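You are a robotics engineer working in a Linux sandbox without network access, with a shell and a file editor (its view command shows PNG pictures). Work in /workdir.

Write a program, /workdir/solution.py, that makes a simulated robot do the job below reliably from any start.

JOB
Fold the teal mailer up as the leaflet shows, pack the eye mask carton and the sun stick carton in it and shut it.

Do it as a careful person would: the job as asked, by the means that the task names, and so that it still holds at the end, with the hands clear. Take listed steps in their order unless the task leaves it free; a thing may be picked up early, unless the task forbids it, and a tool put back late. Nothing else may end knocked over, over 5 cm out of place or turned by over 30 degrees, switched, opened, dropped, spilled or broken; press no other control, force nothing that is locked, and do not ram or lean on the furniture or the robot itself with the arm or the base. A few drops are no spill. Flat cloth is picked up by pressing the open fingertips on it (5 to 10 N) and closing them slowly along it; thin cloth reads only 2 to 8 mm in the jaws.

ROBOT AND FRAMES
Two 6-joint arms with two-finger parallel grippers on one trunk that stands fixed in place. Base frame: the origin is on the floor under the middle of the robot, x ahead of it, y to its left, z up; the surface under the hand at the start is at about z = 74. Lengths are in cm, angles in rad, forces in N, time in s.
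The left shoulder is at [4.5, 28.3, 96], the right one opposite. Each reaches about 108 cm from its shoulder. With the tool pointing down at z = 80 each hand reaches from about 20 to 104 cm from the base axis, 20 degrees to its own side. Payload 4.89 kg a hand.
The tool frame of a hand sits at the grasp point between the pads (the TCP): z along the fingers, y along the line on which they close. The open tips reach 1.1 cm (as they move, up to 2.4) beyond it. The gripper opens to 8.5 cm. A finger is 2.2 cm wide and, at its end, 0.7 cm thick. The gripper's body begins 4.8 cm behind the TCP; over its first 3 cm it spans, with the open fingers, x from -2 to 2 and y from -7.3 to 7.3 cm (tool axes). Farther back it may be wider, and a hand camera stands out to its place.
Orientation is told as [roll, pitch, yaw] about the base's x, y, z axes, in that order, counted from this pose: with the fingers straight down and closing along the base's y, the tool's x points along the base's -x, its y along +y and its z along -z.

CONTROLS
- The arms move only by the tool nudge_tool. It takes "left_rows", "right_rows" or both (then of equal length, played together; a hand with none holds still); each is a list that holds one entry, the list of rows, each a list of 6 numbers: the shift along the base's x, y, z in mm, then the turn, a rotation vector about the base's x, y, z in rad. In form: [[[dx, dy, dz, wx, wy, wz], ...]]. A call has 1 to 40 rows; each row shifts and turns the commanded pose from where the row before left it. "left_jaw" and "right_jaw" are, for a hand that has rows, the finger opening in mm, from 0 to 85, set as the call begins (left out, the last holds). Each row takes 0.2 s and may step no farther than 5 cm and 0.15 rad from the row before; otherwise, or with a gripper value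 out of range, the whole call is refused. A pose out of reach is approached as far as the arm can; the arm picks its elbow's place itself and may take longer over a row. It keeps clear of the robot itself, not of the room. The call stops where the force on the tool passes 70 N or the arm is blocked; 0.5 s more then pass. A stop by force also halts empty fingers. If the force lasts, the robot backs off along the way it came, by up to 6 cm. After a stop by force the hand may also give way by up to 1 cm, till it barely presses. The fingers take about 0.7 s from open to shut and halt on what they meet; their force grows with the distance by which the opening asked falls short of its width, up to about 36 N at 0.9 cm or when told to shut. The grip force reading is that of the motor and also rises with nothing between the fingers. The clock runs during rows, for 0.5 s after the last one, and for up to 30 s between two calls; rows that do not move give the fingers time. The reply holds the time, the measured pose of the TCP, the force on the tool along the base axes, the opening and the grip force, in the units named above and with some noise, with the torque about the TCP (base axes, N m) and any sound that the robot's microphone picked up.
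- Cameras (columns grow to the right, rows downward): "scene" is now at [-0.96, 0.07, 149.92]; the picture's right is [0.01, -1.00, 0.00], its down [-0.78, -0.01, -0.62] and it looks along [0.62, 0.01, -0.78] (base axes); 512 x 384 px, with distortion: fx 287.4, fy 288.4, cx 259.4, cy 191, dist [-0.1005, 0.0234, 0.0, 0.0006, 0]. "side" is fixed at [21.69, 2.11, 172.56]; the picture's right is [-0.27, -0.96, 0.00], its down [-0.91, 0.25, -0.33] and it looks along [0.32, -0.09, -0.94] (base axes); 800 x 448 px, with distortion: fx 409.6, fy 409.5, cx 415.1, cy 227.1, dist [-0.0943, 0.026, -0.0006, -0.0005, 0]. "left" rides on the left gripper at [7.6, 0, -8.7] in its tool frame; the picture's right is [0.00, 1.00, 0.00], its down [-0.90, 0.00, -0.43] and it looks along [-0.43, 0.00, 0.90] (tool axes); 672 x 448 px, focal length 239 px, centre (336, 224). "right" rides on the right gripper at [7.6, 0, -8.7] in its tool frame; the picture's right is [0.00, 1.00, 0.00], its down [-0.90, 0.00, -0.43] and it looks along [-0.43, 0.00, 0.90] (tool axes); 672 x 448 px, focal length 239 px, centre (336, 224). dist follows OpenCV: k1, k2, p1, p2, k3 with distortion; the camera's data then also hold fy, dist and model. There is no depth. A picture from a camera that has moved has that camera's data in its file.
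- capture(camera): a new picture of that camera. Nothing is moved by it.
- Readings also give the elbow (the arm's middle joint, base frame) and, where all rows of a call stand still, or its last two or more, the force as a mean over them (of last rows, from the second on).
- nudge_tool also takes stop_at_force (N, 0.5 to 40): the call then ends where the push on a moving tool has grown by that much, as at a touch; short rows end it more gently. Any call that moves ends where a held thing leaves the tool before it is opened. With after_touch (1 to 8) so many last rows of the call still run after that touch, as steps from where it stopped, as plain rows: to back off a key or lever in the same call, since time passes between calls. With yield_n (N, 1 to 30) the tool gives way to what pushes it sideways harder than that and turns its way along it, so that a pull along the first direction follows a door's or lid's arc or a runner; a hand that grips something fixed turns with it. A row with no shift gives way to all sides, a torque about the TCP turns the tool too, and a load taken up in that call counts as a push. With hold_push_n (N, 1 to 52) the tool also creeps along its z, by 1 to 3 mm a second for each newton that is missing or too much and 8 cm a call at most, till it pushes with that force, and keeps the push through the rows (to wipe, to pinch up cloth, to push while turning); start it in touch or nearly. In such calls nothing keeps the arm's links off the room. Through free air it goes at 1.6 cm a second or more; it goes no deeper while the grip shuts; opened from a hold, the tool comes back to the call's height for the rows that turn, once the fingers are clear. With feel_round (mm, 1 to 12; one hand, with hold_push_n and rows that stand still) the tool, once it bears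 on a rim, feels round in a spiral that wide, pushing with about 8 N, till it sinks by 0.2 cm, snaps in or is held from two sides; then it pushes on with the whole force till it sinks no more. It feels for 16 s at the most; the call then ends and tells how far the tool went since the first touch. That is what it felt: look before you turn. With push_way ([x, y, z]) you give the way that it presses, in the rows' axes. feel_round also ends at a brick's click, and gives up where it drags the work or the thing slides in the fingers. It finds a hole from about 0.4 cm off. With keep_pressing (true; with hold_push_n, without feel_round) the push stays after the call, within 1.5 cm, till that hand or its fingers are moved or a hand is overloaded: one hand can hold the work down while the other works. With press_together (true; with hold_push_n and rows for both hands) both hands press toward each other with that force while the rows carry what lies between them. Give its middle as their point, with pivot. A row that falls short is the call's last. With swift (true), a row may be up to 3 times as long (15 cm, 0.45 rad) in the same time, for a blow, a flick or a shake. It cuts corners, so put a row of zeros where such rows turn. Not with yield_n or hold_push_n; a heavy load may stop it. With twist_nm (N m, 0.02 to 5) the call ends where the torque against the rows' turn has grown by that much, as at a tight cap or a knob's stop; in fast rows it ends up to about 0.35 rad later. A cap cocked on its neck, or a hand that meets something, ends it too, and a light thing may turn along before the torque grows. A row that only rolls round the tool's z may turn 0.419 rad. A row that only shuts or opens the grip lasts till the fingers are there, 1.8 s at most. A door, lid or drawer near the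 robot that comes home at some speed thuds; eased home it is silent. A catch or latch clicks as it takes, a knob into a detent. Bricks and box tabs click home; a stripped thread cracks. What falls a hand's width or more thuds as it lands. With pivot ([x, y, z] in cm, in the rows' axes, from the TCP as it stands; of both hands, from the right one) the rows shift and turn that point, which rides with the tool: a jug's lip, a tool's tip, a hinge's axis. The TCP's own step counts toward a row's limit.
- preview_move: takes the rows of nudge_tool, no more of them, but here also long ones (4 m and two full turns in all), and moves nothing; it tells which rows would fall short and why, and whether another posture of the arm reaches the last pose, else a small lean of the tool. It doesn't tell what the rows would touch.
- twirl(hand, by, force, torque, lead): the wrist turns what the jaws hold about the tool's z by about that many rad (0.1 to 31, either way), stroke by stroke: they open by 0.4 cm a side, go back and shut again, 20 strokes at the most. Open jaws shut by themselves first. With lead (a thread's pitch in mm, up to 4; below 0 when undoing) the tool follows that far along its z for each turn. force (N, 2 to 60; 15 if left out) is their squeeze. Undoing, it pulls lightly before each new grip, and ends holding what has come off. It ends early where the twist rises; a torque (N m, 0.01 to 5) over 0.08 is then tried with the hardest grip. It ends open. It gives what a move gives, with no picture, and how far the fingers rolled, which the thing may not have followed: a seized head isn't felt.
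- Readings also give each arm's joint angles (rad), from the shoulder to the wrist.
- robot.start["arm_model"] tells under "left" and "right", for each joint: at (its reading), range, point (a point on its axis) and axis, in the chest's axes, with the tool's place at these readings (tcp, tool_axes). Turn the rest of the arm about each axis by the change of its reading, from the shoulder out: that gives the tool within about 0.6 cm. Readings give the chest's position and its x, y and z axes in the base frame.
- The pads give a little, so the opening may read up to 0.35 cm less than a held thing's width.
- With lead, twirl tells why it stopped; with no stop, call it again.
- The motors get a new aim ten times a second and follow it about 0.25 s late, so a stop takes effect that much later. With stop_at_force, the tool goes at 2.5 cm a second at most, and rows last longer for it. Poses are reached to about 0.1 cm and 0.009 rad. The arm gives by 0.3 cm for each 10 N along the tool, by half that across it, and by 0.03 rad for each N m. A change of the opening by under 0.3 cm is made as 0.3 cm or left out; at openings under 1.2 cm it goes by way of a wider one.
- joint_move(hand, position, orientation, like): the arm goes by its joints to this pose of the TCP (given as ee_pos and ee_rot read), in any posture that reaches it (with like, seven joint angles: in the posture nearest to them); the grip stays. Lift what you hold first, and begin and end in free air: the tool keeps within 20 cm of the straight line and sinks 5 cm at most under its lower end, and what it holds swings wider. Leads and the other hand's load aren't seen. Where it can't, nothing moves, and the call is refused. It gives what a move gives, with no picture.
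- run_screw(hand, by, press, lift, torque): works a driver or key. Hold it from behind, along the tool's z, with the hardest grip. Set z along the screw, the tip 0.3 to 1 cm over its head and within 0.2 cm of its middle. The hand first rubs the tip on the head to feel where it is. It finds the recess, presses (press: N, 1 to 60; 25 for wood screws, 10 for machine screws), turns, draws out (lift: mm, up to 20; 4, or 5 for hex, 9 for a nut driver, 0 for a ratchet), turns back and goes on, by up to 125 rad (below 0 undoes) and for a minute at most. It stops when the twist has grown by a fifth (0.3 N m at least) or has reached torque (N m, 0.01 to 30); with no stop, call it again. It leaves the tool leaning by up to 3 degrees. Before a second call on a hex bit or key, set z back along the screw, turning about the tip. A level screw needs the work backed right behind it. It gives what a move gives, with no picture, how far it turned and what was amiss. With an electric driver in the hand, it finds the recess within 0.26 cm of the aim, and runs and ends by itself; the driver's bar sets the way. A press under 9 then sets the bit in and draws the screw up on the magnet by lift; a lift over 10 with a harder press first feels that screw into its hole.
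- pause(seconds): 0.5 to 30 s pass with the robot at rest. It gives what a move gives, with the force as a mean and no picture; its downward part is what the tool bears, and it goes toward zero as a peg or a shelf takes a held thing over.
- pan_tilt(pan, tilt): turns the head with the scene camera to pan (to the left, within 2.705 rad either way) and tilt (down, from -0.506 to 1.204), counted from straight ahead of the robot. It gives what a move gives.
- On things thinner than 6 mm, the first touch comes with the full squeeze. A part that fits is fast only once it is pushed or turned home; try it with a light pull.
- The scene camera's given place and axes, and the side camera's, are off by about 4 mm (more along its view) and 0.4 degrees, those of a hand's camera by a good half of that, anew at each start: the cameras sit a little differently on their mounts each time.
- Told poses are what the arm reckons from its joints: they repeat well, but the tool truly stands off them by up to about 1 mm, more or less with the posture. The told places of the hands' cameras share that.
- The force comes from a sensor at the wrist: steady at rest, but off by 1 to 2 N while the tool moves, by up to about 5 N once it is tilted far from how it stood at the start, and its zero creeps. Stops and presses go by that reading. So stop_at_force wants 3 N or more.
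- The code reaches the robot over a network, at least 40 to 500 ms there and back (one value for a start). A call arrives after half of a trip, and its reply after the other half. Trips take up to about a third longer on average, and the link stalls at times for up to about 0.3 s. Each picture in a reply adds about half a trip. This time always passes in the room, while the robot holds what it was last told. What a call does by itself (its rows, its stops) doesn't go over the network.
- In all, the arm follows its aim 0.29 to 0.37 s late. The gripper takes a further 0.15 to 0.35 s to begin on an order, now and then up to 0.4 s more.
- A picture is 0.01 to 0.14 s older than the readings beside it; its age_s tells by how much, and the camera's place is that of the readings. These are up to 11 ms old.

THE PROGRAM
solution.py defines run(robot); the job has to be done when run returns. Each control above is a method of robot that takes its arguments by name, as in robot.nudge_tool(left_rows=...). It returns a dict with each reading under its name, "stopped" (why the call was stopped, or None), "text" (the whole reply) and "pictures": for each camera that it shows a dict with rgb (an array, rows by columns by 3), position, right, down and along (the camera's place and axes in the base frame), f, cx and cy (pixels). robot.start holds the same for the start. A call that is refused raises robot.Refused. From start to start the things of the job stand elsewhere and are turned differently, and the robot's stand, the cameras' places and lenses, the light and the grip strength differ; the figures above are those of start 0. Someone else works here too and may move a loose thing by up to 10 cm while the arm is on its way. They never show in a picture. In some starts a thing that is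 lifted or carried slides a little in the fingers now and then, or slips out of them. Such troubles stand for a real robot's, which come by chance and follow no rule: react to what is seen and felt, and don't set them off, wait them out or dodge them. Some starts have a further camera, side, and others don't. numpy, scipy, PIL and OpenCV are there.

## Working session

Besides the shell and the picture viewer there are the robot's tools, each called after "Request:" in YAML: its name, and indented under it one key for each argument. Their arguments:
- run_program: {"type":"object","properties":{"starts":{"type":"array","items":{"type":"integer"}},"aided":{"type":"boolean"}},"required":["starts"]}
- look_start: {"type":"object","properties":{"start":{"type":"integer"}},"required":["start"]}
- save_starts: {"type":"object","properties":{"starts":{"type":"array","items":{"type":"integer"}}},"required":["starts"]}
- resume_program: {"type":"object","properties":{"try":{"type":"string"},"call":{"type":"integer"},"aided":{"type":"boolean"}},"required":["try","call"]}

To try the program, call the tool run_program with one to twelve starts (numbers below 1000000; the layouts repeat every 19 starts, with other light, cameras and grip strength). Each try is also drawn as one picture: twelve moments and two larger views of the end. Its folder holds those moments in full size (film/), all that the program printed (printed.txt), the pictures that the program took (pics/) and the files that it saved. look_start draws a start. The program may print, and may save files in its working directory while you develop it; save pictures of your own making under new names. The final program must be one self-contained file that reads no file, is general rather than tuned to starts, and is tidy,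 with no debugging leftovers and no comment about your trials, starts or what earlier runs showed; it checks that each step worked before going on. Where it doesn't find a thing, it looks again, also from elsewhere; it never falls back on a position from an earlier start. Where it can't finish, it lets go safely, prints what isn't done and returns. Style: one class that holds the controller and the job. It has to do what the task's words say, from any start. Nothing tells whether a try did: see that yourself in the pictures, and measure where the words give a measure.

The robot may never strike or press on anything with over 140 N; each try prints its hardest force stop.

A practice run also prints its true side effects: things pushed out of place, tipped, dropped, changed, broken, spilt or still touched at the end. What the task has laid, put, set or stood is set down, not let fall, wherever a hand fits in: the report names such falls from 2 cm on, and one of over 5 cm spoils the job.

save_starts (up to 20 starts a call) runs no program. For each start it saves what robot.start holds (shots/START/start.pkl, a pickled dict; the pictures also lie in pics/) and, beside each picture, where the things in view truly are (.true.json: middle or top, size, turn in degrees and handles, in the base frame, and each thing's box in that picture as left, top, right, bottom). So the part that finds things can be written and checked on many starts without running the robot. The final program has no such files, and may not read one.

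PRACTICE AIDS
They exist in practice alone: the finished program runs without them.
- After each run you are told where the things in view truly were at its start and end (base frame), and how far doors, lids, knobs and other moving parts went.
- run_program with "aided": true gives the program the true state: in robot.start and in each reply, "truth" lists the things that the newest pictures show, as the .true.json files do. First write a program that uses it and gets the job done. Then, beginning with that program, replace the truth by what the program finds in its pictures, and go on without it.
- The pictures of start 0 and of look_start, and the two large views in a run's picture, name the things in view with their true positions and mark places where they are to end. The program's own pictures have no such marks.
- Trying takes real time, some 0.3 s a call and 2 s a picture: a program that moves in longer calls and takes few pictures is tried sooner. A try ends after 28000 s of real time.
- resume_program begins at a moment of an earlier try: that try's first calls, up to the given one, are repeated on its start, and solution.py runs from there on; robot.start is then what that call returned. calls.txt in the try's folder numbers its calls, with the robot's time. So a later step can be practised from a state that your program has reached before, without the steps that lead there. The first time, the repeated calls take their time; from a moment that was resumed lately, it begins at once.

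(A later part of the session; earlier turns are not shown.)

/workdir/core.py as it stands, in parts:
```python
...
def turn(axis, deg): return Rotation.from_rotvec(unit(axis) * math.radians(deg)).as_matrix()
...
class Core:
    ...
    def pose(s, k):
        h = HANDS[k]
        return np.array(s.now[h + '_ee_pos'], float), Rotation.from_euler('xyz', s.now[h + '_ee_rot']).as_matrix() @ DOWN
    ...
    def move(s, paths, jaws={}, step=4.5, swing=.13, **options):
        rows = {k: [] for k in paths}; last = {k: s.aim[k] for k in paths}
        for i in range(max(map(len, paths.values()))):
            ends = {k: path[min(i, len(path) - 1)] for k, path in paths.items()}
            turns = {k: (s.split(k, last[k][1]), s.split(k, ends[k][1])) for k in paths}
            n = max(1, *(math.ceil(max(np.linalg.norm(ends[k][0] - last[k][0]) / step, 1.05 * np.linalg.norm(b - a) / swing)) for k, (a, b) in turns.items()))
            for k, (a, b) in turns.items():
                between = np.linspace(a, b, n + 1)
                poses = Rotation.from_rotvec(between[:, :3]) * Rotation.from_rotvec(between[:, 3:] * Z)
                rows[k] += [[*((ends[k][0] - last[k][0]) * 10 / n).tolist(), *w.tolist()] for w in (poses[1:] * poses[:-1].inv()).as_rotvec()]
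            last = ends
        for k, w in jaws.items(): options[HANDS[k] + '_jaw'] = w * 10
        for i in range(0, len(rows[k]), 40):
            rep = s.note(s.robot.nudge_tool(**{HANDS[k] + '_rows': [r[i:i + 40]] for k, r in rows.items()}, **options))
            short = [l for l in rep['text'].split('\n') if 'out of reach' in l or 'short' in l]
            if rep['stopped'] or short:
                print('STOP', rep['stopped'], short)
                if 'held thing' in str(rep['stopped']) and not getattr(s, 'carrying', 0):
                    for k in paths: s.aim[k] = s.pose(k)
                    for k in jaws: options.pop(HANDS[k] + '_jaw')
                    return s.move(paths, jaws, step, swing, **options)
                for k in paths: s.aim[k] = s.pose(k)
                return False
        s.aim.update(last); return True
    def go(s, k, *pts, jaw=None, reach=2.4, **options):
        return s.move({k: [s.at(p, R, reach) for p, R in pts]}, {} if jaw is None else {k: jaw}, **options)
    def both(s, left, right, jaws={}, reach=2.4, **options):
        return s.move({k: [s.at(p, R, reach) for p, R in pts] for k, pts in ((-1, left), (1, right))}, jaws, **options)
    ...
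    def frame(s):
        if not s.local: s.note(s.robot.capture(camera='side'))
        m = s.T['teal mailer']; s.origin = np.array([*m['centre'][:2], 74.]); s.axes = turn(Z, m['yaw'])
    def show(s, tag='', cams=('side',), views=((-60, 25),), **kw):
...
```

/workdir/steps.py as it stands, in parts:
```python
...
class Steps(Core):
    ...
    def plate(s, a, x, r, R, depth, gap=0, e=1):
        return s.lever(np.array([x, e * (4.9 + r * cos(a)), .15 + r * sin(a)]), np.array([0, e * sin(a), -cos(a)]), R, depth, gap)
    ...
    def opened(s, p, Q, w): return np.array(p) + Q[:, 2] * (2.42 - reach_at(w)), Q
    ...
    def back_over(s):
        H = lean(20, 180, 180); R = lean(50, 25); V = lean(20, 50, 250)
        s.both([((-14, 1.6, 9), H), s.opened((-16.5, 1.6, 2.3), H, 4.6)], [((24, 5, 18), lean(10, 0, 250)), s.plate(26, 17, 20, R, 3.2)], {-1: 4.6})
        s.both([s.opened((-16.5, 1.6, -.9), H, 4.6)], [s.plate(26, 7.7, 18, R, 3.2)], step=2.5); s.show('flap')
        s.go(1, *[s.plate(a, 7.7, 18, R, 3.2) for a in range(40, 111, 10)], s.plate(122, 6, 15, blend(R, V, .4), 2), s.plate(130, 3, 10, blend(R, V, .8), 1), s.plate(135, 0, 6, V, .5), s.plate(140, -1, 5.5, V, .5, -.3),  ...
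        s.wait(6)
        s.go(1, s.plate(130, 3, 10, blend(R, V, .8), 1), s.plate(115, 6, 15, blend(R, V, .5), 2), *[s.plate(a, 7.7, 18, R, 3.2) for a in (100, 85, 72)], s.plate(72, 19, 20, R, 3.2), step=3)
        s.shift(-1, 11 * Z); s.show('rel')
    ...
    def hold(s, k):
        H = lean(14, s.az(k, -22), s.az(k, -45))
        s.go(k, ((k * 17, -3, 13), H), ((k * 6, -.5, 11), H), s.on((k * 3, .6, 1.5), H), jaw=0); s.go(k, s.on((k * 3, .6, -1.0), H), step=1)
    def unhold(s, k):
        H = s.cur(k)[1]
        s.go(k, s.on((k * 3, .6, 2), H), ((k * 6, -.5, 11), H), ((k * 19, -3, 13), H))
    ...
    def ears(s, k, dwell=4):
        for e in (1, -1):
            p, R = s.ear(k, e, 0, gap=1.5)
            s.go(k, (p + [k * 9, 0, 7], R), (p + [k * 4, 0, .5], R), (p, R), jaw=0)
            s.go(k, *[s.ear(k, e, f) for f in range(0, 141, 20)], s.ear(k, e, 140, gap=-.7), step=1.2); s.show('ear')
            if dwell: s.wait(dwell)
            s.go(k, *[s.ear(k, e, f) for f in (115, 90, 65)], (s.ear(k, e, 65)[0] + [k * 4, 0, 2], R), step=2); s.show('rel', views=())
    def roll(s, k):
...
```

```bash
cd /workdir; cat steps.py
```

```text
from core import *
EDGE={0:38,1:48,2:43,3:38,4:48,5:53,6:48,7:48,8:43,9:58,10:43,11:38,12:53,13:38,14:43,15:53,16:53,17:53,18:48}
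def wrap(a): return (a + 180) % 360 - 180
def reach_at(w): return 5.75 * math.sqrt(1 - ((w / 2 - .55) / 5.75) ** 2) - 3.3
class Steps(Core):
    def on(s, p, R, n=Z, gap=0):
        return np.array(p, float) + n * (bulge(R, n) + gap), R
    def park(s, k, name, w, to):
        t = s.T[name]; p = np.array([*t['centre'][:2], 74 + reach_at(w) + .4]); a = (t['yaw'] + 90) % 180 - 90
        R = turn(Z, a) @ DOWN; q = np.array([*to, p[2]])
        s.move({k: [(p + 9 * Z, R), (p + 3 * Z, R)]}, {k: 8.5}); s.move({k: [(p, R)]}, step=1.5); s.jaw(k, w - .5)
        s.move({k: [(p + .8 * Z, R), (q + .8 * Z, DOWN)]}, step=3); s.move({k: [(q, DOWN)]}, step=.4); s.jaw(k, 8); s.move({k: [(q + 14 * Z, DOWN)]})
    def stroke(s, corners, poses):
        """corners: {hand:(x,y)}; poses: list of (origin xy, yaw)"""
        def fingers(o, yaw, out, z):
            s.origin = np.array([*o, 74.]); s.axes = turn(Z, yaw)
            return {k: s.at([c[0] + np.sign(c[0]) * (bulge(R[k], X) + out), c[1] + np.sign(c[1]) * (bulge(R[k], Y) + out), z], R[k]) for k, c in corners.items()}
        mid = (poses[0][1] + poses[-1][1]) / 2
        R = {k: lean(0, 0, 90 * round((180 - mid) / 90)) for k in corners}
        def run(L, **o): s.move({k: [f[k] for f in L] for k in corners}, **o)
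        run([fingers(*poses[0], 1.2, 12), fingers(*poses[0], 1.2, 2.5)], jaws={-1: 0, 1: 0})
        run([fingers(*poses[0], 1.2, -.1)], step=.8); s.show('down')
        run([fingers(*poses[0], .08, -.1)], step=.5)
        run([fingers(*p, .08, -.1) for p in poses[1:]], step=1.5, swing=.09); s.show('moved')
        run([fingers(*poses[-1], .5, .1), fingers(*poses[-1], .7, 3)], step=1); run([fingers(*poses[-1], .7, 12)])
    def lever(s, edge, n, R, depth, gap=0):
        """fingers against the face with outer normal n of a flap, reaching depth past its edge point"""
        z = R[:, 2]; along = z @ n
        if along > 0: return s.on(edge + z * depth, R, unit(n - z * along), .15 + gap)
        return s.on(edge + unit(z - n * along) * depth, R, n, .15 + gap)
    def plate(s, a, x, r, R, depth, gap=0, e=1):
        return s.lever(np.array([x, e * (4.9 + r * cos(a)), .15 + r * sin(a)]), np.array([0, e * sin(a), -cos(a)]), R, depth, gap)
    E = -1.5
    def opened(s, p, Q, w): return np.array(p) + Q[:, 2] * (2.42 - reach_at(w)), Q
    def back_wall(s):
        H = lean(15, 180, 0); R = lean(50, 25)
        def rock(a, z): return s.opened(np.array([-1, s.E, 0]) + turn(X, a) @ Z * (.3 + .28 + z), turn(X, a) @ H, 4.6)
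        p = s.plate(25, 7.7, 18.3, R, 3.2)[0]
        s.both([((-8, s.E, 12), H), rock(0, 1.5)], [((14, 22.3, 12), lean(10, 0, 230)), (p + [6, 2.5, 0], R)], {-1: 4.6, 1: 0})
        s.both([rock(0, -.6), rock(20, -.6)], [(p + [5, 2, -2], R)], step=.7, swing=.07); s.show('seesaw', views=((-20, 10),), at=(0, 8, 4), span=55)
        s.go(1, (p - 2 * Z, R), (p, R), step=2)
        s.go(-1, rock(10, -.8), rock(-1.5, -1.2), step=.5, swing=.06); s.show('hold', views=((20, 10),), at=(0, 8, 4), span=55)
        s.go(1, *[s.plate(a, 7.7, 18, R, 3.2) for a in range(30, 81, 10)], step=3); s.show('80')
        s.go(1, *[s.plate(a, 7.7, 18, R, 3.2) for a in (60, 45, 28)], s.plate(28, 17, 20, R, 3.2), step=3)
        s.shift(-1, 3.5 * Z); s.show('rel')
    def front_wall(s):
        R = lean(28, 270, 270); H = lean(25, 170, 260)
        s.both([s.on((-2.5, 2.3, 1.5), H)], [((24, 0, 18), lean(10, 0, 270)), ((12, -13.5, 8), R)], {-1: 0})
        s.both([s.on((-2.5, 2.3, -1.1), H)], [((2.5, -13.5, -1.5), R)], step=3)
        s.go(1, s.plate(0, 2.5, 5.92, R, 1.7, .3, -1), *[s.plate(a, 2.5, 5.92, R, np.interp(a, [90, 140], [1.7, 1.3]), 0, -1) for a in range(10, 141, 10)], s.plate(140, 2.5, 5.92, R, 1.3, -.5, -1), step=1.5); s.show('F140')
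        s.wait(6)
        s.go(1, *[s.plate(a, 2.5, 5.92, R, 1.5, 0, -1) for a in (120, 95, 65)], ((8, -10, 9), R), step=2)
        s.shift(-1, 9 * Z); s.show('rel')
    def back_over(s):
        H = lean(20, 180, 180); R = lean(50, 25); V = lean(20, 50, 250)
        s.both([((-14, 1.6, 9), H), s.opened((-16.5, 1.6, 2.3), H, 4.6)], [((24, 5, 18), lean(10, 0, 250)), s.plate(26, 17, 20, R, 3.2)], {-1: 4.6})
        s.both([s.opened((-16.5, 1.6, -.9), H, 4.6)], [s.plate(26, 7.7, 18, R, 3.2)], step=2.5); s.show('flap')
        s.go(1, *[s.plate(a, 7.7, 18, R, 3.2) for a in range(40, 111, 10)], s.plate(122, 6, 15, blend(R, V, .4), 2), s.plate(130, 3, 10, blend(R, V, .8), 1), s.plate(135, 0, 6, V, .5), s.plate(140, -1, 5.5, V, .5, -.3), step=3); s.show('140')
        s.wait(6)
        s.go(1, s.plate(130, 3, 10, blend(R, V, .8), 1), s.plate(115, 6, 15, blend(R, V, .5), 2), *[s.plate(a, 7.7, 18, R, 3.2) for a in (100, 85, 72)], s.plate(72, 19, 20, R, 3.2), step=3)
        s.shift(-1, 11 * Z); s.show('rel')
    def az(s, k, a): return a if k > 0 else 180 - a
    def hold(s, k):
        H = lean(14, s.az(k, -22), s.az(k, -45))
        s.go(k, ((k * 17, -3, 13), H), ((k * 6, -.5, 11), H), s.on((k * 3, .6, 1.5), H), jaw=0); s.go(k, s.on((k * 3, .6, -1.0), H), step=1)
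    def unhold(s, k):
        H = s.cur(k)[1]
        s.go(k, s.on((k * 3, .6, 2), H), ((k * 6, -.5, 11), H), ((k * 19, -3, 13), H))
    def ear(s, k, e, f, a=83, gap=0):
        R = lean(50, s.az(k, 0), 270)
        up = np.array([0, e * cos(a), sin(a)]); m = np.array([0, -e * sin(a), cos(a)])
        u = k * X * cos(f) + m * sin(f); n = k * X * sin(f) - m * cos(f)
        return s.on(np.array([k * 8.98, e * 4.9, .15]) + up * 1.8 + u * 3.0, R, n, .15 + gap)
    def ears(s, k, dwell=4):
        for e in (1, -1):
            p, R = s.ear(k, e, 0, gap=1.5)
            s.go(k, (p + [k * 9, 0, 7], R), (p + [k * 4, 0, .5], R), (p, R), jaw=0)
            s.go(k, *[s.ear(k, e, f) for f in range(0, 141, 20)], s.ear(k, e, 140, gap=-.7), step=1.2); s.show('ear')
            if dwell: s.wait(dwell)
            s.go(k, *[s.ear(k, e, f) for f in (115, 90, 65)], (s.ear(k, e, 65)[0] + [k * 4, 0, 2], R), step=2); s.show('rel', views=())
    def roll(s, k):
        g = 4
        def finger(x, z, tilt, w=g):
            """the inner finger's tip at (x, z)"""
            R = turn(X, 5) @ lean(tilt, s.az(k, 0), 270); out = R[:, 1] * np.sign(R[0, 1]) * k
            return s.opened(np.array([k * x, -.3, z]) + out * (w / 2 + .35), R, w)
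        def push(a, r=10.3, off=1.1, w=g): return finger(9.32 + r * cos(a) + off * sin(a), .15 + r * sin(a) - off * cos(a), 32, w)
        R = lean(35, s.az(k, 0))
        def under(a, gap=0): return s.lever(np.array([k * (9.32 + 12.3 * cos(a)), -3.5, .15 + 12.3 * sin(a)]), np.array([k * sin(a), 0, -cos(a)]), R, np.interp(a, [0, 30], [1.3, 2.3]), gap)
        p = under(0, .3)[0]
        s.go(k, (p + [k * 3, 0, 9], R), (p + [k * 2.2, 0, 0], R), jaw=0)
        s.go(k, (p, R), *[under(a) for a in range(10, 61, 10)], step=1.5); s.show('60', views=((-30, 25),))
        s.go(k, push(72, off=1.2, w=0))
        s.go(k, push(75), push(75), push(80), push(88, off=.7), step=1, jaw=g); s.show('88', views=((-30, 25),))
        s.go(k, finger(8.4, 9.8, 32), finger(7.1, 8.8, 32), finger(6.4, 7.6, 30), finger(5.9, 6, 16), step=1); s.show('over', views=((-90, 35),), span=30)
        s.go(k, finger(5.7, 3.8, 0), finger(5.8, 1.9, 0), step=.8); s.show('down', views=((-90, 50),), span=30)
        V = s.cur(k)[1]
        for w in (2.6, 1.6, .7):
            s.go(k, *[s.opened((k * (9.4 - w / 2), -.3, 1.9), V, w)] * 5, jaw=w); print(w, s.width(k)); s.show('shut%s' % w, views=())
        s.shift(k, -.7 * Z, step=.3); s.show('pulled', views=())
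        s.jaw(k, 3); s.show('open', views=())
        s.go(k, s.opened((k * 9, 0, 9), V, 3), ((k * 19, -3, 12), V)); s.show('done', views=((-100, 50),), span=30)
```

Request:
run_program:
  starts: [14]
  aided: true

```text
start 14: the program ran to its end; ended at 175 s after 103 calls; force stops 3, the hardest at 94 N; side effects: gift on the floor; gift stick on the floor; picture: runs/020_start14/film.png
truly, at the start (base frame, cm): teal mailer middle [59.4, 0.8, 74.1], turned -94.0 degrees; eye mask carton middle [55.9, 38.1, 74.9], turned 100.0 degrees; teal mailer inside top [59.8, 0.7, 74.3], turned -94.0 degrees; sun stick carton middle [51.2, -26.7, 74.9], turned -87.0 degrees; pink rugby ball middle [77.5, 42.0, 79.6], turned 93.0 degrees; teal mailer right inner wall middle [57.9, -18.0, 74.1], turned to -0.0 degrees (shut 90.0, open 0.0); teal mailer right wall top middle [58.2, -14.8, 74.1], turned to -0.0 degrees (shut 90.0, open 0.0); teal mailer right outer wall middle [58.4, -11.5, 74.1], turned to -0.0 degrees (shut 90.0, open 0.0); teal mailer right back ear middle [66.2, -10.9, 74.1], turned to 0.0 degrees (shut 90.0, open 0.0); teal mailer left inner wall middle [60.8, 19.5, 74.1], turned to -0.0 degrees (shut 90.0, open 0.0); teal mailer right front ear middle [50.8, -9.7, 74.1], turned to -0.0 degrees (shut 90.0, open 0.0); teal mailer right lid wing middle [74.1, -10.7, 74.1], turned to 0.0 degrees (shut 90.0, open 0.0); teal mailer left wall top middle [60.5, 16.3, 74.1], turned to -0.0 degrees (shut 90.0, open 0.0); teal mailer left back ear middle [67.9, 11.3, 74.1], turned to 0.0 degrees (shut 90.0, open 0.0); teal mailer left outer wall middle [60.3, 13.0, 74.1], turned to -0.0 degrees (shut 90.0, open 0.0); teal mailer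 left lid wing middle [75.6, 9.9, 74.1], turned to 0.0 degrees (shut 90.0, open 0.0)
truly, at the end (base frame, cm): teal mailer middle [57.2, 42.6, 2.6], turned 137.0 degrees; eye mask carton middle [55.9, 38.1, 74.9], turned 100.0 degrees; teal mailer inside top [57.0, 42.3, 2.5], turned 137.0 degrees; sun stick carton middle [23.9, -45.5, 0.9], turned 66.0 degrees; pink rugby ball middle [77.5, 42.0, 79.6], turned 93.0 degrees
truly, parts that move: teal mailer right inner wall turns from 90 (shut) to 0 (open) degrees: -0 at the start, -0 to -0 on the way, -0 at the end; teal mailer right wall top turns from 90 (shut) to 0 (open) degrees: -0 at the start, -0 to -0 on the way, 0 at the end; teal mailer right outer wall turns from 90 (shut) to 0 (open) degrees: -0 at the start, -0 to 0.1 on the way, 0 at the end; teal mailer right back ear turns from 90 (shut) to 0 (open) degrees: 0 at the start, 0 to 0 on the way, 0 at the end; teal mailer left inner wall turns from 90 (shut) to 0 (open) degrees: -0 at the start, -0 to 1.1 on the way, 0.4 at the end; teal mailer right front ear turns from 90 (shut) to 0 (open) degrees: -0 at the start, -11.8 to -0 on the way, -0.7 at the end; teal mailer right lid wing turns from 90 (shut) to 0 (open) degrees: 0 at the start, 0 to 0 on the way, 0 at the end; teal mailer left wall top turns from 90 (shut) to 0 (open) degrees: -0 at the start, -1.2 to 0.1 on the way, -0.5 at the end
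ach, approached as far as the arm can: row 1 (row 1: the arm would meet the other arm; short by 1.9 cm and 0.087 rad)']
## rel t153 [57.2, 42.6, 2.6] 137.0 29  | F [42. 29. 14.] [-44. -28. -15.]
STOP None ['right hand out of reach, approached as far as the arm can: row 1 (row 1: the arm would meet the other arm; short by 1.3 cm and 0.122 rad)']
STOP None ['right hand out of reach, approached as far as the arm can: row 1 (row 1: the arm would meet the other arm; short by 1.3 cm and 0.122 rad)']
## 60 t156 [57.2, 42.6, 2.6] 137.0 29  | F [42. 29. 14.] [-44. -28. -15.]
STOP None ['right hand out of reach, approached as far as the arm can: row 1 (row 1: the arm would meet the other arm; short by 3.5 cm and 0.122 rad)']
STOP None ['right hand out of reach, approached as far as the arm can: row 1 (row 1: the arm would meet the other arm; short by 1.0 cm and 0.035 rad)']
## 88 t159 [57.2, 42.6, 2.6] 137.0 29  | F [48. 33. 14.] [-48. -33. -15.]
STOP None ['right hand out of reach, approached as far as the arm can: row 1 (row 1: the arm would meet the other arm; short by 1.0 cm and 0.035 rad)']
## over t160 [57.2, 42.6, 2.6] 137.0 29  | F [48. 33. 14.] [-48. -33. -15.]
STOP None ['right hand out of reach, approached as far as the arm can: row 1 (row 1: the arm would meet the other arm; short by 0.8 cm and 0.017 rad)']
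## down t162 [57.2, 42.6, 2.6] 137.0 29  | F [48. 33. 15.] [-48. -33. -15.]
STOP None ['right hand out of reach, approached as far as the arm can: row 1 (row 1: the arm would meet the other arm; short by 3.9 cm and 0.0 rad)']
2.6 2.6
## shut2.6 t164 [57.2, 42.6, 2.6] 137.0 29  | F [44. 29. 14.] [-45. -29. -15.]
STOP None ['right hand out of reach, approached as far as the arm can: row 1 (row 1: the arm would meet the other arm; short by 3.9 cm and 0.0 rad)']
1.6 1.56
## shut1.6 t166 [57.2, 42.6, 2.6] 137.0 29  | F [43. 29. 14.] [-44. -29. -14.]
STOP None ['right hand out of reach, approached as far as the arm can: row 1 (row 1: the arm would meet the other arm; short by 3.9 cm and 0.0 rad)']
0.7 0.76
## shut0.7 t168 [57.2, 42.6, 2.6] 137.0 29  | F [43. 29. 14.] [-43. -28. -15.]
## pulled t170 [57.2, 42.6, 2.6] 137.0 29  | F [41. 29.  9.] [-42. -28.  -9.]
## open t173 [57.2, 42.6, 2.6] 137.0 29  | F [43. 30.  9.] [-44. -29.  -9.]
STOP None ['right hand out of reach, approached as far as the arm can: row 1 (row 1: the arm would meet the other arm; short by 4.3 cm and 0.0 rad)']
## done t175 [57.2, 42.6, 2.6] 137.0 29  | F [44. 30.  9.] [-44. -30.  -9.]
```

```bash
cd /workdir; cut -c1-260 runs/020_start14/printed.txt | head -40; cat runs/020_start14/calls.txt | cut -c1-160 | head -50
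```

```text
## down t22 [59.4, 0.8, 74.1] -94.0 0  | F [ 0. -1.  3.] [ 0. -0.  3.]
## moved t28 [44.6, 0.1, 74.2] -90.0 0  | F [-0.  1.  4.] [0. 2. 3.]
## caged t31 [44.6, 0.1, 74.2] -90.0 0  | F [-0.  0.  0.] [-0. -0. -0.]
## seesaw t40 [44.4, 0.1, 74.7] -90.0 20  | F [-0. -4. 17.] [2. 0. 0.]
## hold t46 [44.5, 0.1, 74.2] -90.0 1 B=15 lid=11 tuck=2 | F [-2.  4. 26.] [ 2.  1. -1.]
## 80 t49 [44.5, 0.1, 74.2] -90.0 3 B=70 lid=10 tuck=2 | F [ 1.  7. 23.] [ 2.  2. -1.]
STOP stopped in row 1 (left hand): the held thing left the tool; the commanded pose is now the measured one []
## rel t55 [44.4, 0.1, 74.1] -90.0 0 B=30 | F [-0.  1.  1.] [1. 0. 0.]
STOP None ["right hand out of reach, approached as far as the arm can: row 5 (row 5: the arm would meet the robot's body; short by 0.8 cm and 0.0 rad)"]
## F140 t67 [44.7, 0.1, 74.1] -89.0 0 F=140 B=29 RFe=-10 LFe=-10 | F [-1.  1. 30.] [-4. -7.  7.]
## rel t78 [45.3, 0.1, 76.6] -89.0 29 F=82 B=29 | F [-0.  1.  1.] [-2.  0.  2.]
STOP stopped in row 4 (left hand): the force on the tool passed its limit at 70 N (the readings are from after the stop); the commanded pose is now the measured one []
## flap t87 [44.7, 0.1, 74.1] -89.0 0 F=82 B=28 | F [0. 3. 6.] [ 2. -0. -0.]
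## 140 t92 [34.6, 4.2, 73.1] -119.0 8 F=81 B=50 lid=10 tuck=4 | F [-2.  0.  5.] [8. 2. 9.]
## rel t106 [57.3, 42.6, 2.6] 137.0 29  | F [ 1.  1. -0.] [ 1.  0. -0.]
STOP stopped in row 11 (left hand): the force on the tool passed its limit at 94 N (the readings are from after the stop) (hand on the other arm); the commanded pose is now the measured one ['right hand out of reach, approached as far as the arm can: row 10 (r
STOP stopped in row 8 (right hand): the force on the tool passed its limit at 87 N (the readings are from after the stop) (hand on the other arm); the commanded pose is now the measured one []
STOP None ['left hand out of reach, approached as far as the arm can: row 3 (row 3: the arm would meet the other arm; short by 1.9 cm and 0.105 rad)']
STOP None ['left hand out of reach, approached as far as the arm can: row 1 (row 1: the arm would meet the other arm; short by 1.2 cm and 0.087 rad)']
## ear t115 [57.2, 42.6, 2.6] 137.0 29  | F [34. 11. 14.] [-34. -11. -14.]
STOP None ['left hand out of reach, approached as far as the arm can: row 1 (row 1: the arm would meet the other arm; short by 1.9 cm and 0.122 rad)']
## rel t121 [57.2, 42.6, 2.6] 137.0 29  | F [33. 11. 14.] [-34. -10. -14.]
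STOP None ['left hand out of reach, approached as far as the arm can: row 1 (row 1: the arm would meet the other arm; short by 2.9 cm and 0.122 rad)']
STOP None ['left hand out of reach, approached as far as the arm can: row 1 (row 1: the arm would meet the other arm; short by 1.2 cm and 0.052 rad)']
## ear t124 [57.2, 42.6, 2.6] 137.0 29  | F [33. 11. 14.] [-34. -10. -14.]
STOP None ['left hand out of reach, approached as far as the arm can: row 1 (row 1: the arm would meet the other arm; short by 1.9 cm and 0.105 rad)']
## rel t130 [57.2, 42.6, 2.6] 137.0 29  | F [33. 11. 14.] [-34. -10. -14.]
STOP None ['right hand out of reach, approached as far as the arm can: row 1 (row 1: the arm would meet the other arm; short by 3.9 cm and 0.0 rad)']
STOP None ['left hand out of reach, approached as far as the arm can: row 1 (row 1: the arm would meet the other arm; short by 1.7 cm and 0.105 rad)']
STOP None ['left hand out of reach, approached as far as the arm can: row 9 (row 9: the arm would meet the other arm; short by 1.0 cm and 0.07 rad)']
STOP None ['right hand out of reach, approached as far as the arm can: row 1 (row 1: the arm would meet the other arm; short by 1.1 cm and 0.052 rad)']
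STOP None ['right hand out of reach, approached as far as the arm can: row 1 (row 1: the arm would meet the other arm; short by 1.2 cm and 0.052 rad)']
## ear t138 [57.2, 42.6, 2.6] 137.0 29  | F [43. 29. 14.] [-44. -28. -14.]
STOP None ['right hand out of reach, approached as far as the arm can: row 1 (row 1: the arm would meet the other arm; short by 2.0 cm and 0.105 rad)']
## rel t144 [57.2, 42.6, 2.6] 137.0 29  | F [43. 29. 14.] [-44. -28. -15.]
STOP None ['right hand out of reach, approached as far as the arm can: row 1 (row 1: the arm would meet the other arm; short by 3.8 cm and 0.122 rad)']
STOP None ['right hand out of reach, approached as far as the arm can: row 1 (row 1: the arm would meet the other arm; short by 1.2 cm and 0.052 rad)']
## ear t147 [57.2, 42.6, 2.6] 137.0 29  | F [42. 29. 14.] [-44. -28. -15.]
STOP None ['right hand out of reach, approached as far as the arm can: row 1 (row 1: the arm would meet the other arm; short by 1.9 cm and 0.087 rad)']
## rel t153 [57.2, 42.6, 2.6] 137.0 29  | F [42. 29. 14.] [-44. -28. -15.]
1 0.2 s capture
2 4.2 s nudge_tool
3 5.5 s nudge_tool
4 8.2 s nudge_tool
5 11.9 s nudge_tool
6 13.2 s nudge_tool
7 15.9 s nudge_tool
8 17.7 s nudge_tool
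9 20.8 s nudge_tool
10 22.5 s nudge_tool
11 22.7 s capture
12 24.6 s nudge_tool
13 27.9 s nudge_tool
14 28.2 s capture
15 30.0 s nudge_tool
16 31.3 s nudge_tool
17 31.6 s capture
18 32.0 s capture
19 37.0 s nudge_tool
20 40.5 s nudge_tool
21 40.8 s capture
22 42.6 s nudge_tool
23 46.1 s nudge_tool
24 46.4 s capture
25 49.2 s nudge_tool
26 49.5 s capture
27 52.5 s nudge_tool
28 53.6 s nudge_tool
29 54.8 s nudge_tool
30 55.0 s capture
31 55.4 s capture
32 60.4 s nudge_tool
33 62.3 s nudge_tool
34 66.6 s nudge_tool
35 66.8 s capture
36 73.7 s pause
37 76.6 s nudge_tool
38 78.1 s nudge_tool
39 78.4 s capture
40 78.7 s capture
41 84.0 s nudge_tool
42 86.6 s nudge_tool
43 86.8 s capture
44 92.2 s nudge_tool
45 92.5 s capture
46 99.5 s pause
47 104.0 s nudge_tool
48 105.5 s nudge_tool
49 105.8 s capture
50 106.2 s capture
```

View /workdir/runs/020_start14/film.png

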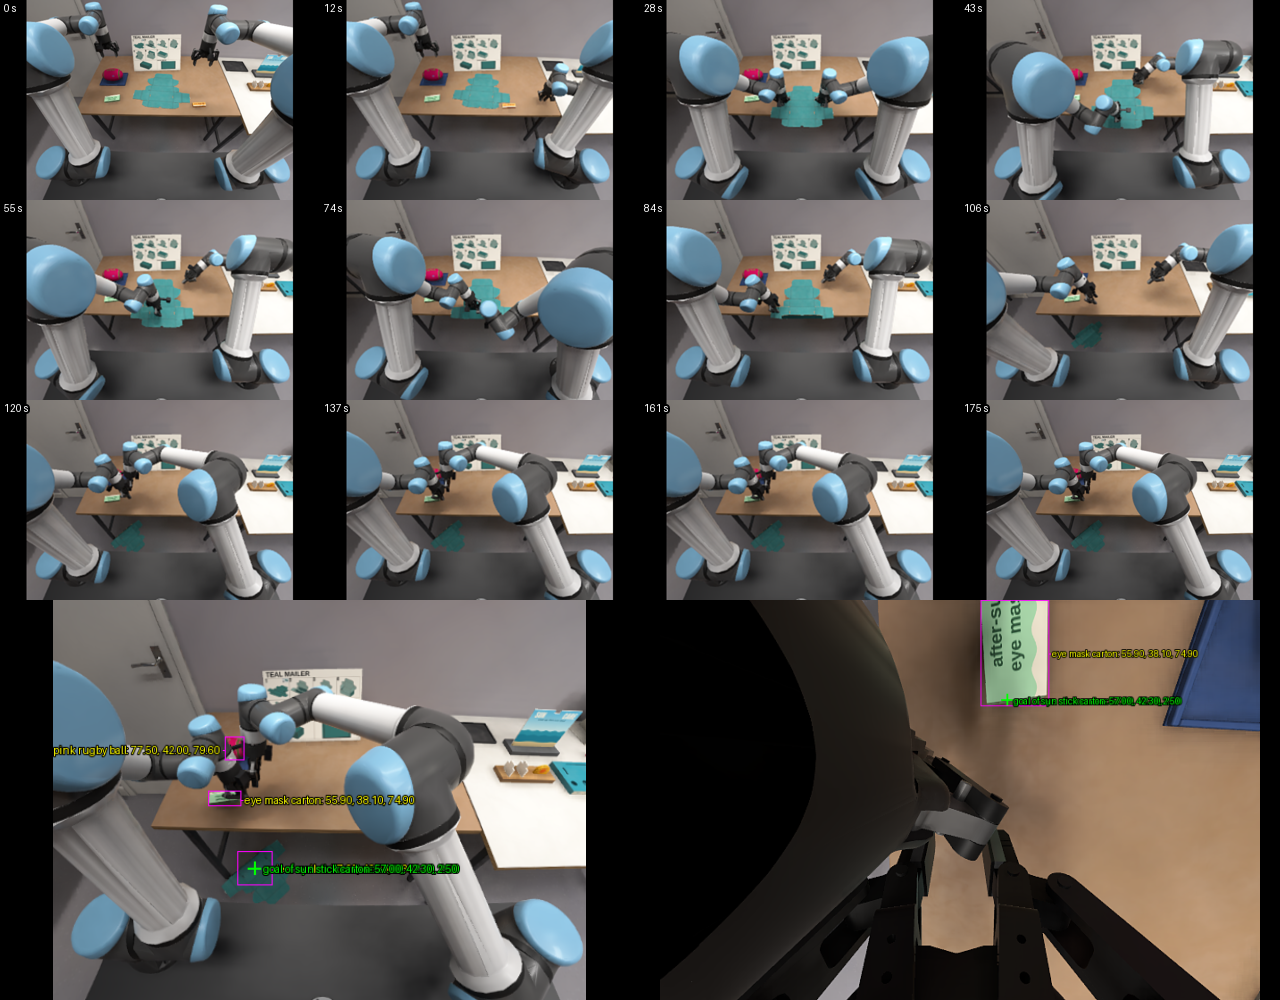

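```bash
cd /workdir; python - <<'E'
s=open('steps.py').read()
s=s.replace("s.opened((-16.5, 1.6, 2.3), H, 4.6)], [((24, 5, 18)","s.opened((-16.5, 1.6, 5), H, 4.6), s.opened((-16.5, 1.6, 1.5), H, 4.6)], [((24, 5, 18)")
s=s.replace("s.both([s.opened((-16.5, 1.6, -.9), H, 4.6)], [s.plate(26, 7.7, 18, R, 3.2)], step=2.5); s.show('flap')","s.go(-1, s.opened((-16.5, 1.6, -.35), H, 4.6), step=.6); s.go(1, s.plate(26, 7.7, 18, R, 3.2), step=2.5); s.show('flap')")
open('steps.py','w').write(s)
s=open('core.py').read()
s=s.replace("""                for k in paths: s.aim[k] = s.pose(k)
                return False""","""                for k in paths: s.aim[k] = s.pose(k)
                if rep['stopped'] and not options.get('stop_at_force') and getattr(s, 'strict', 1): raise SystemExit
                return False""")
open('core.py','w').write(s)
E
cat > solution.py <<'E'
import sys; sys.path.insert(0,'/workdir')
from steps import *
def run(robot):
  try:
    s=Steps(robot); s.origin=np.array([44.7,.1,74]); s.axes=turn(Z,-89.5)
    s.back_over(); s.frame()
    s.hold(1); s.ears(-1); s.unhold(1); s.frame(); s.hold(-1); s.ears(1); s.frame()
    s.roll(1)
  except SystemExit: s.show('abort')
E
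```

```text
(no output)
```

Request:
resume_program:
  try: "020_start14"
  call: 40
  aided: true

```text
start 14: the program ran to its end; ended at 220 s after 66 calls; force stops 0; side effects: gift stick on the floor; gift is still touched; picture: runs/021_start14/film.png
truly, at the start (base frame, cm): teal mailer middle [59.4, 0.8, 74.1], turned -94.0 degrees; eye mask carton middle [55.9, 38.1, 74.9], turned 100.0 degrees; teal mailer inside top [59.8, 0.7, 74.3], turned -94.0 degrees; sun stick carton middle [51.2, -26.7, 74.9], turned -87.0 degrees; pink rugby ball middle [77.5, 42.0, 79.6], turned 93.0 degrees; teal mailer right inner wall middle [57.9, -18.0, 74.1], turned to -0.0 degrees (shut 90.0, open 0.0); teal mailer right wall top middle [58.2, -14.8, 74.1], turned to -0.0 degrees (shut 90.0, open 0.0); teal mailer right outer wall middle [58.4, -11.5, 74.1], turned to -0.0 degrees (shut 90.0, open 0.0); teal mailer right back ear middle [66.2, -10.9, 74.1], turned to 0.0 degrees (shut 90.0, open 0.0); teal mailer left inner wall middle [60.8, 19.5, 74.1], turned to -0.0 degrees (shut 90.0, open 0.0); teal mailer right front ear middle [50.8, -9.7, 74.1], turned to -0.0 degrees (shut 90.0, open 0.0); teal mailer right lid wing middle [74.1, -10.7, 74.1], turned to 0.0 degrees (shut 90.0, open 0.0); teal mailer left wall top middle [60.5, 16.3, 74.1], turned to -0.0 degrees (shut 90.0, open 0.0); teal mailer left back ear middle [67.9, 11.3, 74.1], turned to 0.0 degrees (shut 90.0, open 0.0); teal mailer left outer wall middle [60.3, 13.0, 74.1], turned to -0.0 degrees (shut 90.0, open 0.0); teal mailer left lid wing middle [75.6, 9.9, 74.1], turned to 0.0 degrees (shut 90.0, open 0.0)
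truly, at the end (base frame, cm): teal mailer middle [44.7, -0.3, 74.1], turned -88.0 degrees; eye mask carton middle [55.9, 38.1, 74.9], turned 100.0 degrees; teal mailer inside top [45.1, -0.3, 74.3], turned -88.0 degrees; sun stick carton middle [23.9, -45.5, 0.9], turned 66.0 degrees; teal mailer left back ear middle [48.0, 9.1, 77.4], turned to 84.3 degrees (shut 90.0, open 0.0); teal mailer left front ear middle [40.9, 8.7, 77.4], turned to 88.1 degrees (shut 90.0, open 0.0); teal mailer back wall middle [50.4, -0.1, 77.0], turned to 75.4 degrees (shut 90.0, open 0.0); teal mailer front wall middle [39.1, -0.5, 77.0], turned to 75.6 degrees (shut 90.0, open 0.0); teal mailer left outer wall middle [44.3, 12.0, 74.2], turned to 0.2 degrees (shut 90.0, open 0.0); teal mailer lid middle [52.2, 0.0, 84.5], turned to 0.9 degrees (shut 90.0, open 0.0); teal mailer right wall top middle [45.2, -13.4, 79.0], turned to 34.3 degrees (shut 90.0, open 0.0); teal mailer right inner wall middle [45.1, -10.8, 80.6], turned to 70.3 degrees (shut 90.0, open 0.0); teal mailer left wall top middle [44.2, 15.3, 74.2], turned to -0.7 degrees (shut 90.0, open 0.0); teal mailer left lid wing middle [51.9, 10.3, 84.5], turned to 0.0 degrees (shut 90.0, open 0.0); teal mailer right back ear middle [48.6, -9.4, 77.4], turned to 84.0 degrees (shut 90.0, open 0.0); teal mailer right front ear middle [41.5, -9.5, 77.4], turned to 87.5 degrees (shut 90.0, open 0.0)
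truly, parts that move: teal mailer right inner wall turns from 90 (shut) to 0 (open) degrees: -0 at the start, -0 to 121.3 on the way, 70.3 at the end; teal mailer right wall top turns from 90 (shut) to 0 (open) degrees: -0 at the start, -0 to 65.2 on the way, 34.3 at the end; teal mailer right outer wall turns from 90 (shut) to 0 (open) degrees: -0 at the start, -0 to 93.1 on the way, 89.8 at the end; teal mailer right back ear turns from 90 (shut) to 0 (open) degrees: 0 at the start, -7.4 to 145.1 on the way, 84 at the end; teal mailer left inner wall turns from 90 (shut) to 0 (open) degrees: -0 at the start, -0.3 to 1 on the way, 0.7 at the end; teal mailer right front ear turns from 90 (shut) to 0 (open) degrees: -0 at the start, -11.8 to 150.3 on the way, 87.5 at the end; teal mailer right lid wing turns from 90 (shut) to 0 (open) degrees: 0 at the start, 0 to 0 on the way, 0 at the end; teal mailer left wall top turns from 90 (shut) to 0 (open) degrees: -0 at the start, -0.9 to 0.1 on the way, -0.7 at the end
 0.1, 74.2] -89.0 0 F=81 B=27 | F [ 1. -2. 27.] [2. 0. 0.]
## 140 t94 [44.6, 0.1, 74.1] -89.0 0 F=81 B=139 lid=3 RBe=-4 LBe=-4 | F [ 2. -2. 28.] [6. 4. 6.]
STOP stopped in row 3 (left hand): the held thing left the tool; the commanded pose is now the measured one []
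## rel t108 [44.5, 0.1, 74.1] -89.0 0 F=81 B=80 | F [1. 2. 1.] [ 1. -0.  0.]
## ear t124 [44.5, 0.1, 74.1] -89.0 0 F=81 B=76 LBe=145 | F [-0.  2.  1.] [ 2. -4. 33.]
## rel t131 [44.5, 0.2, 74.1] -89.0 0 F=81 B=74 LBe=84 | F [1. 3. 1.] [ 2. -4. 33.]
## ear t139 [44.6, 0.2, 74.1] -89.0 0 F=77 B=74 LFe=150 LBe=84 | F [-1.  3.  2.] [ 2. -3. 34.]
## rel t146 [44.6, 0.2, 74.1] -89.0 0 F=75 B=74 LFe=88 LBe=84 | F [1. 3. 1.] [ 2. -3. 33.]
## ear t162 [44.6, 0.1, 74.1] -89.0 0 F=75 B=77 LFe=88 RBe=145 LBe=84 | F [-2. -4. 32.] [ 2. -0.  2.]
## rel t169 [44.6, 0.1, 74.1] -89.0 0 F=75 B=75 LFe=88 RBe=84 LBe=84 | F [-2. -3. 31.] [0. 0. 1.]
## ear t176 [44.6, 0.1, 74.1] -89.0 0 F=77 B=75 RFe=150 LFe=88 RBe=84 LBe=84 | F [-2. -2. 31.] [2. 1. 2.]
## rel t183 [44.6, 0.1, 74.1] -89.0 0 F=75 B=75 RFe=88 LFe=88 RBe=84 LBe=84 | F [-2. -2. 31.] [1. 0. 2.]
## 60 t192 [44.6, 0.1, 74.1] -89.0 0 F=75 B=75 Ro=54 Rt=7 Ri=6 RFe=88 LFe=88 RBe=84 LBe=84 | F [ 1. -2. 30.] [2. 0. 0.]
## 88 t198 [44.6, 0.1, 74.1] -89.0 0 F=75 B=75 Ro=83 Rt=5 Ri=4 RFe=88 LFe=88 RBe=87 LBe=84 | F [ 1. -2. 30.] [2. 1. 1.]
## over t201 [44.6, 0.1, 74.1] -89.0 0 F=75 B=75 Ro=93 Rt=65 Ri=35 RFe=103 LFe=88 RBe=104 LBe=84 | F [ 1. -2. 30.] [1. 1. 5.]
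## down t204 [44.6, 0.1, 74.1] -89.0 0 F=75 B=75 Ro=91 Rt=65 Ri=87 RFe=95 LFe=88 RBe=95 LBe=84 | F [ 1. -2. 30.] [-1. -0.  2.]
2.6 2.72
## shut2.6 t206 [44.6, 0.1, 74.1] -89.0 0 F=75 B=75 Ro=89 Rt=64 Ri=95 RFe=90 LFe=88 RBe=90 LBe=84 | F [ 0. -2. 30.] [2. 0. 0.]
STOP stopped in row 3 (right hand): the held thing left the tool; the commanded pose is now the measured one []
1.6 1.73
## shut1.6 t210 [44.7, 0.1, 74.2] -89.0 0 F=75 B=75 Ro=90 Rt=60 Ri=110 RFe=89 LFe=88 RBe=89 LBe=84 | F [0. 1. 4.] [-0. -1. -1.]
0.7 0.91
## shut0.7 t212 [44.7, 0.0, 74.2] -89.0 0 F=75 B=75 Ro=90 Rt=58 Ri=121 RFe=90 LFe=88 RBe=90 LBe=84 | F [1. 1. 4.] [-1. -1. -1.]
## pulled t214 [44.7, 0.0, 74.1] -89.0 0 F=76 B=75 Ro=90 Rt=58 Ri=121 RFe=90 LFe=88 RBe=90 LBe=84 | F [1. 2. 4.] [ 2. -3. 14.]
## open t217 [44.7, -0.1, 74.1] -88.0 0 F=76 B=75 Ro=90 Rt=49 Ri=115 RFe=89 LFe=88 RBe=89 LBe=84 | F [1. 1. 4.] [-1. -1.  0.]
## done t220 [44.7, -0.3, 74.1] -88.0 0 F=76 B=75 Rt=34 Ri=70 RFe=88 LFe=88 RBe=84 LBe=84 | F [1. 0. 4.] [-1. -0. -1.]
```

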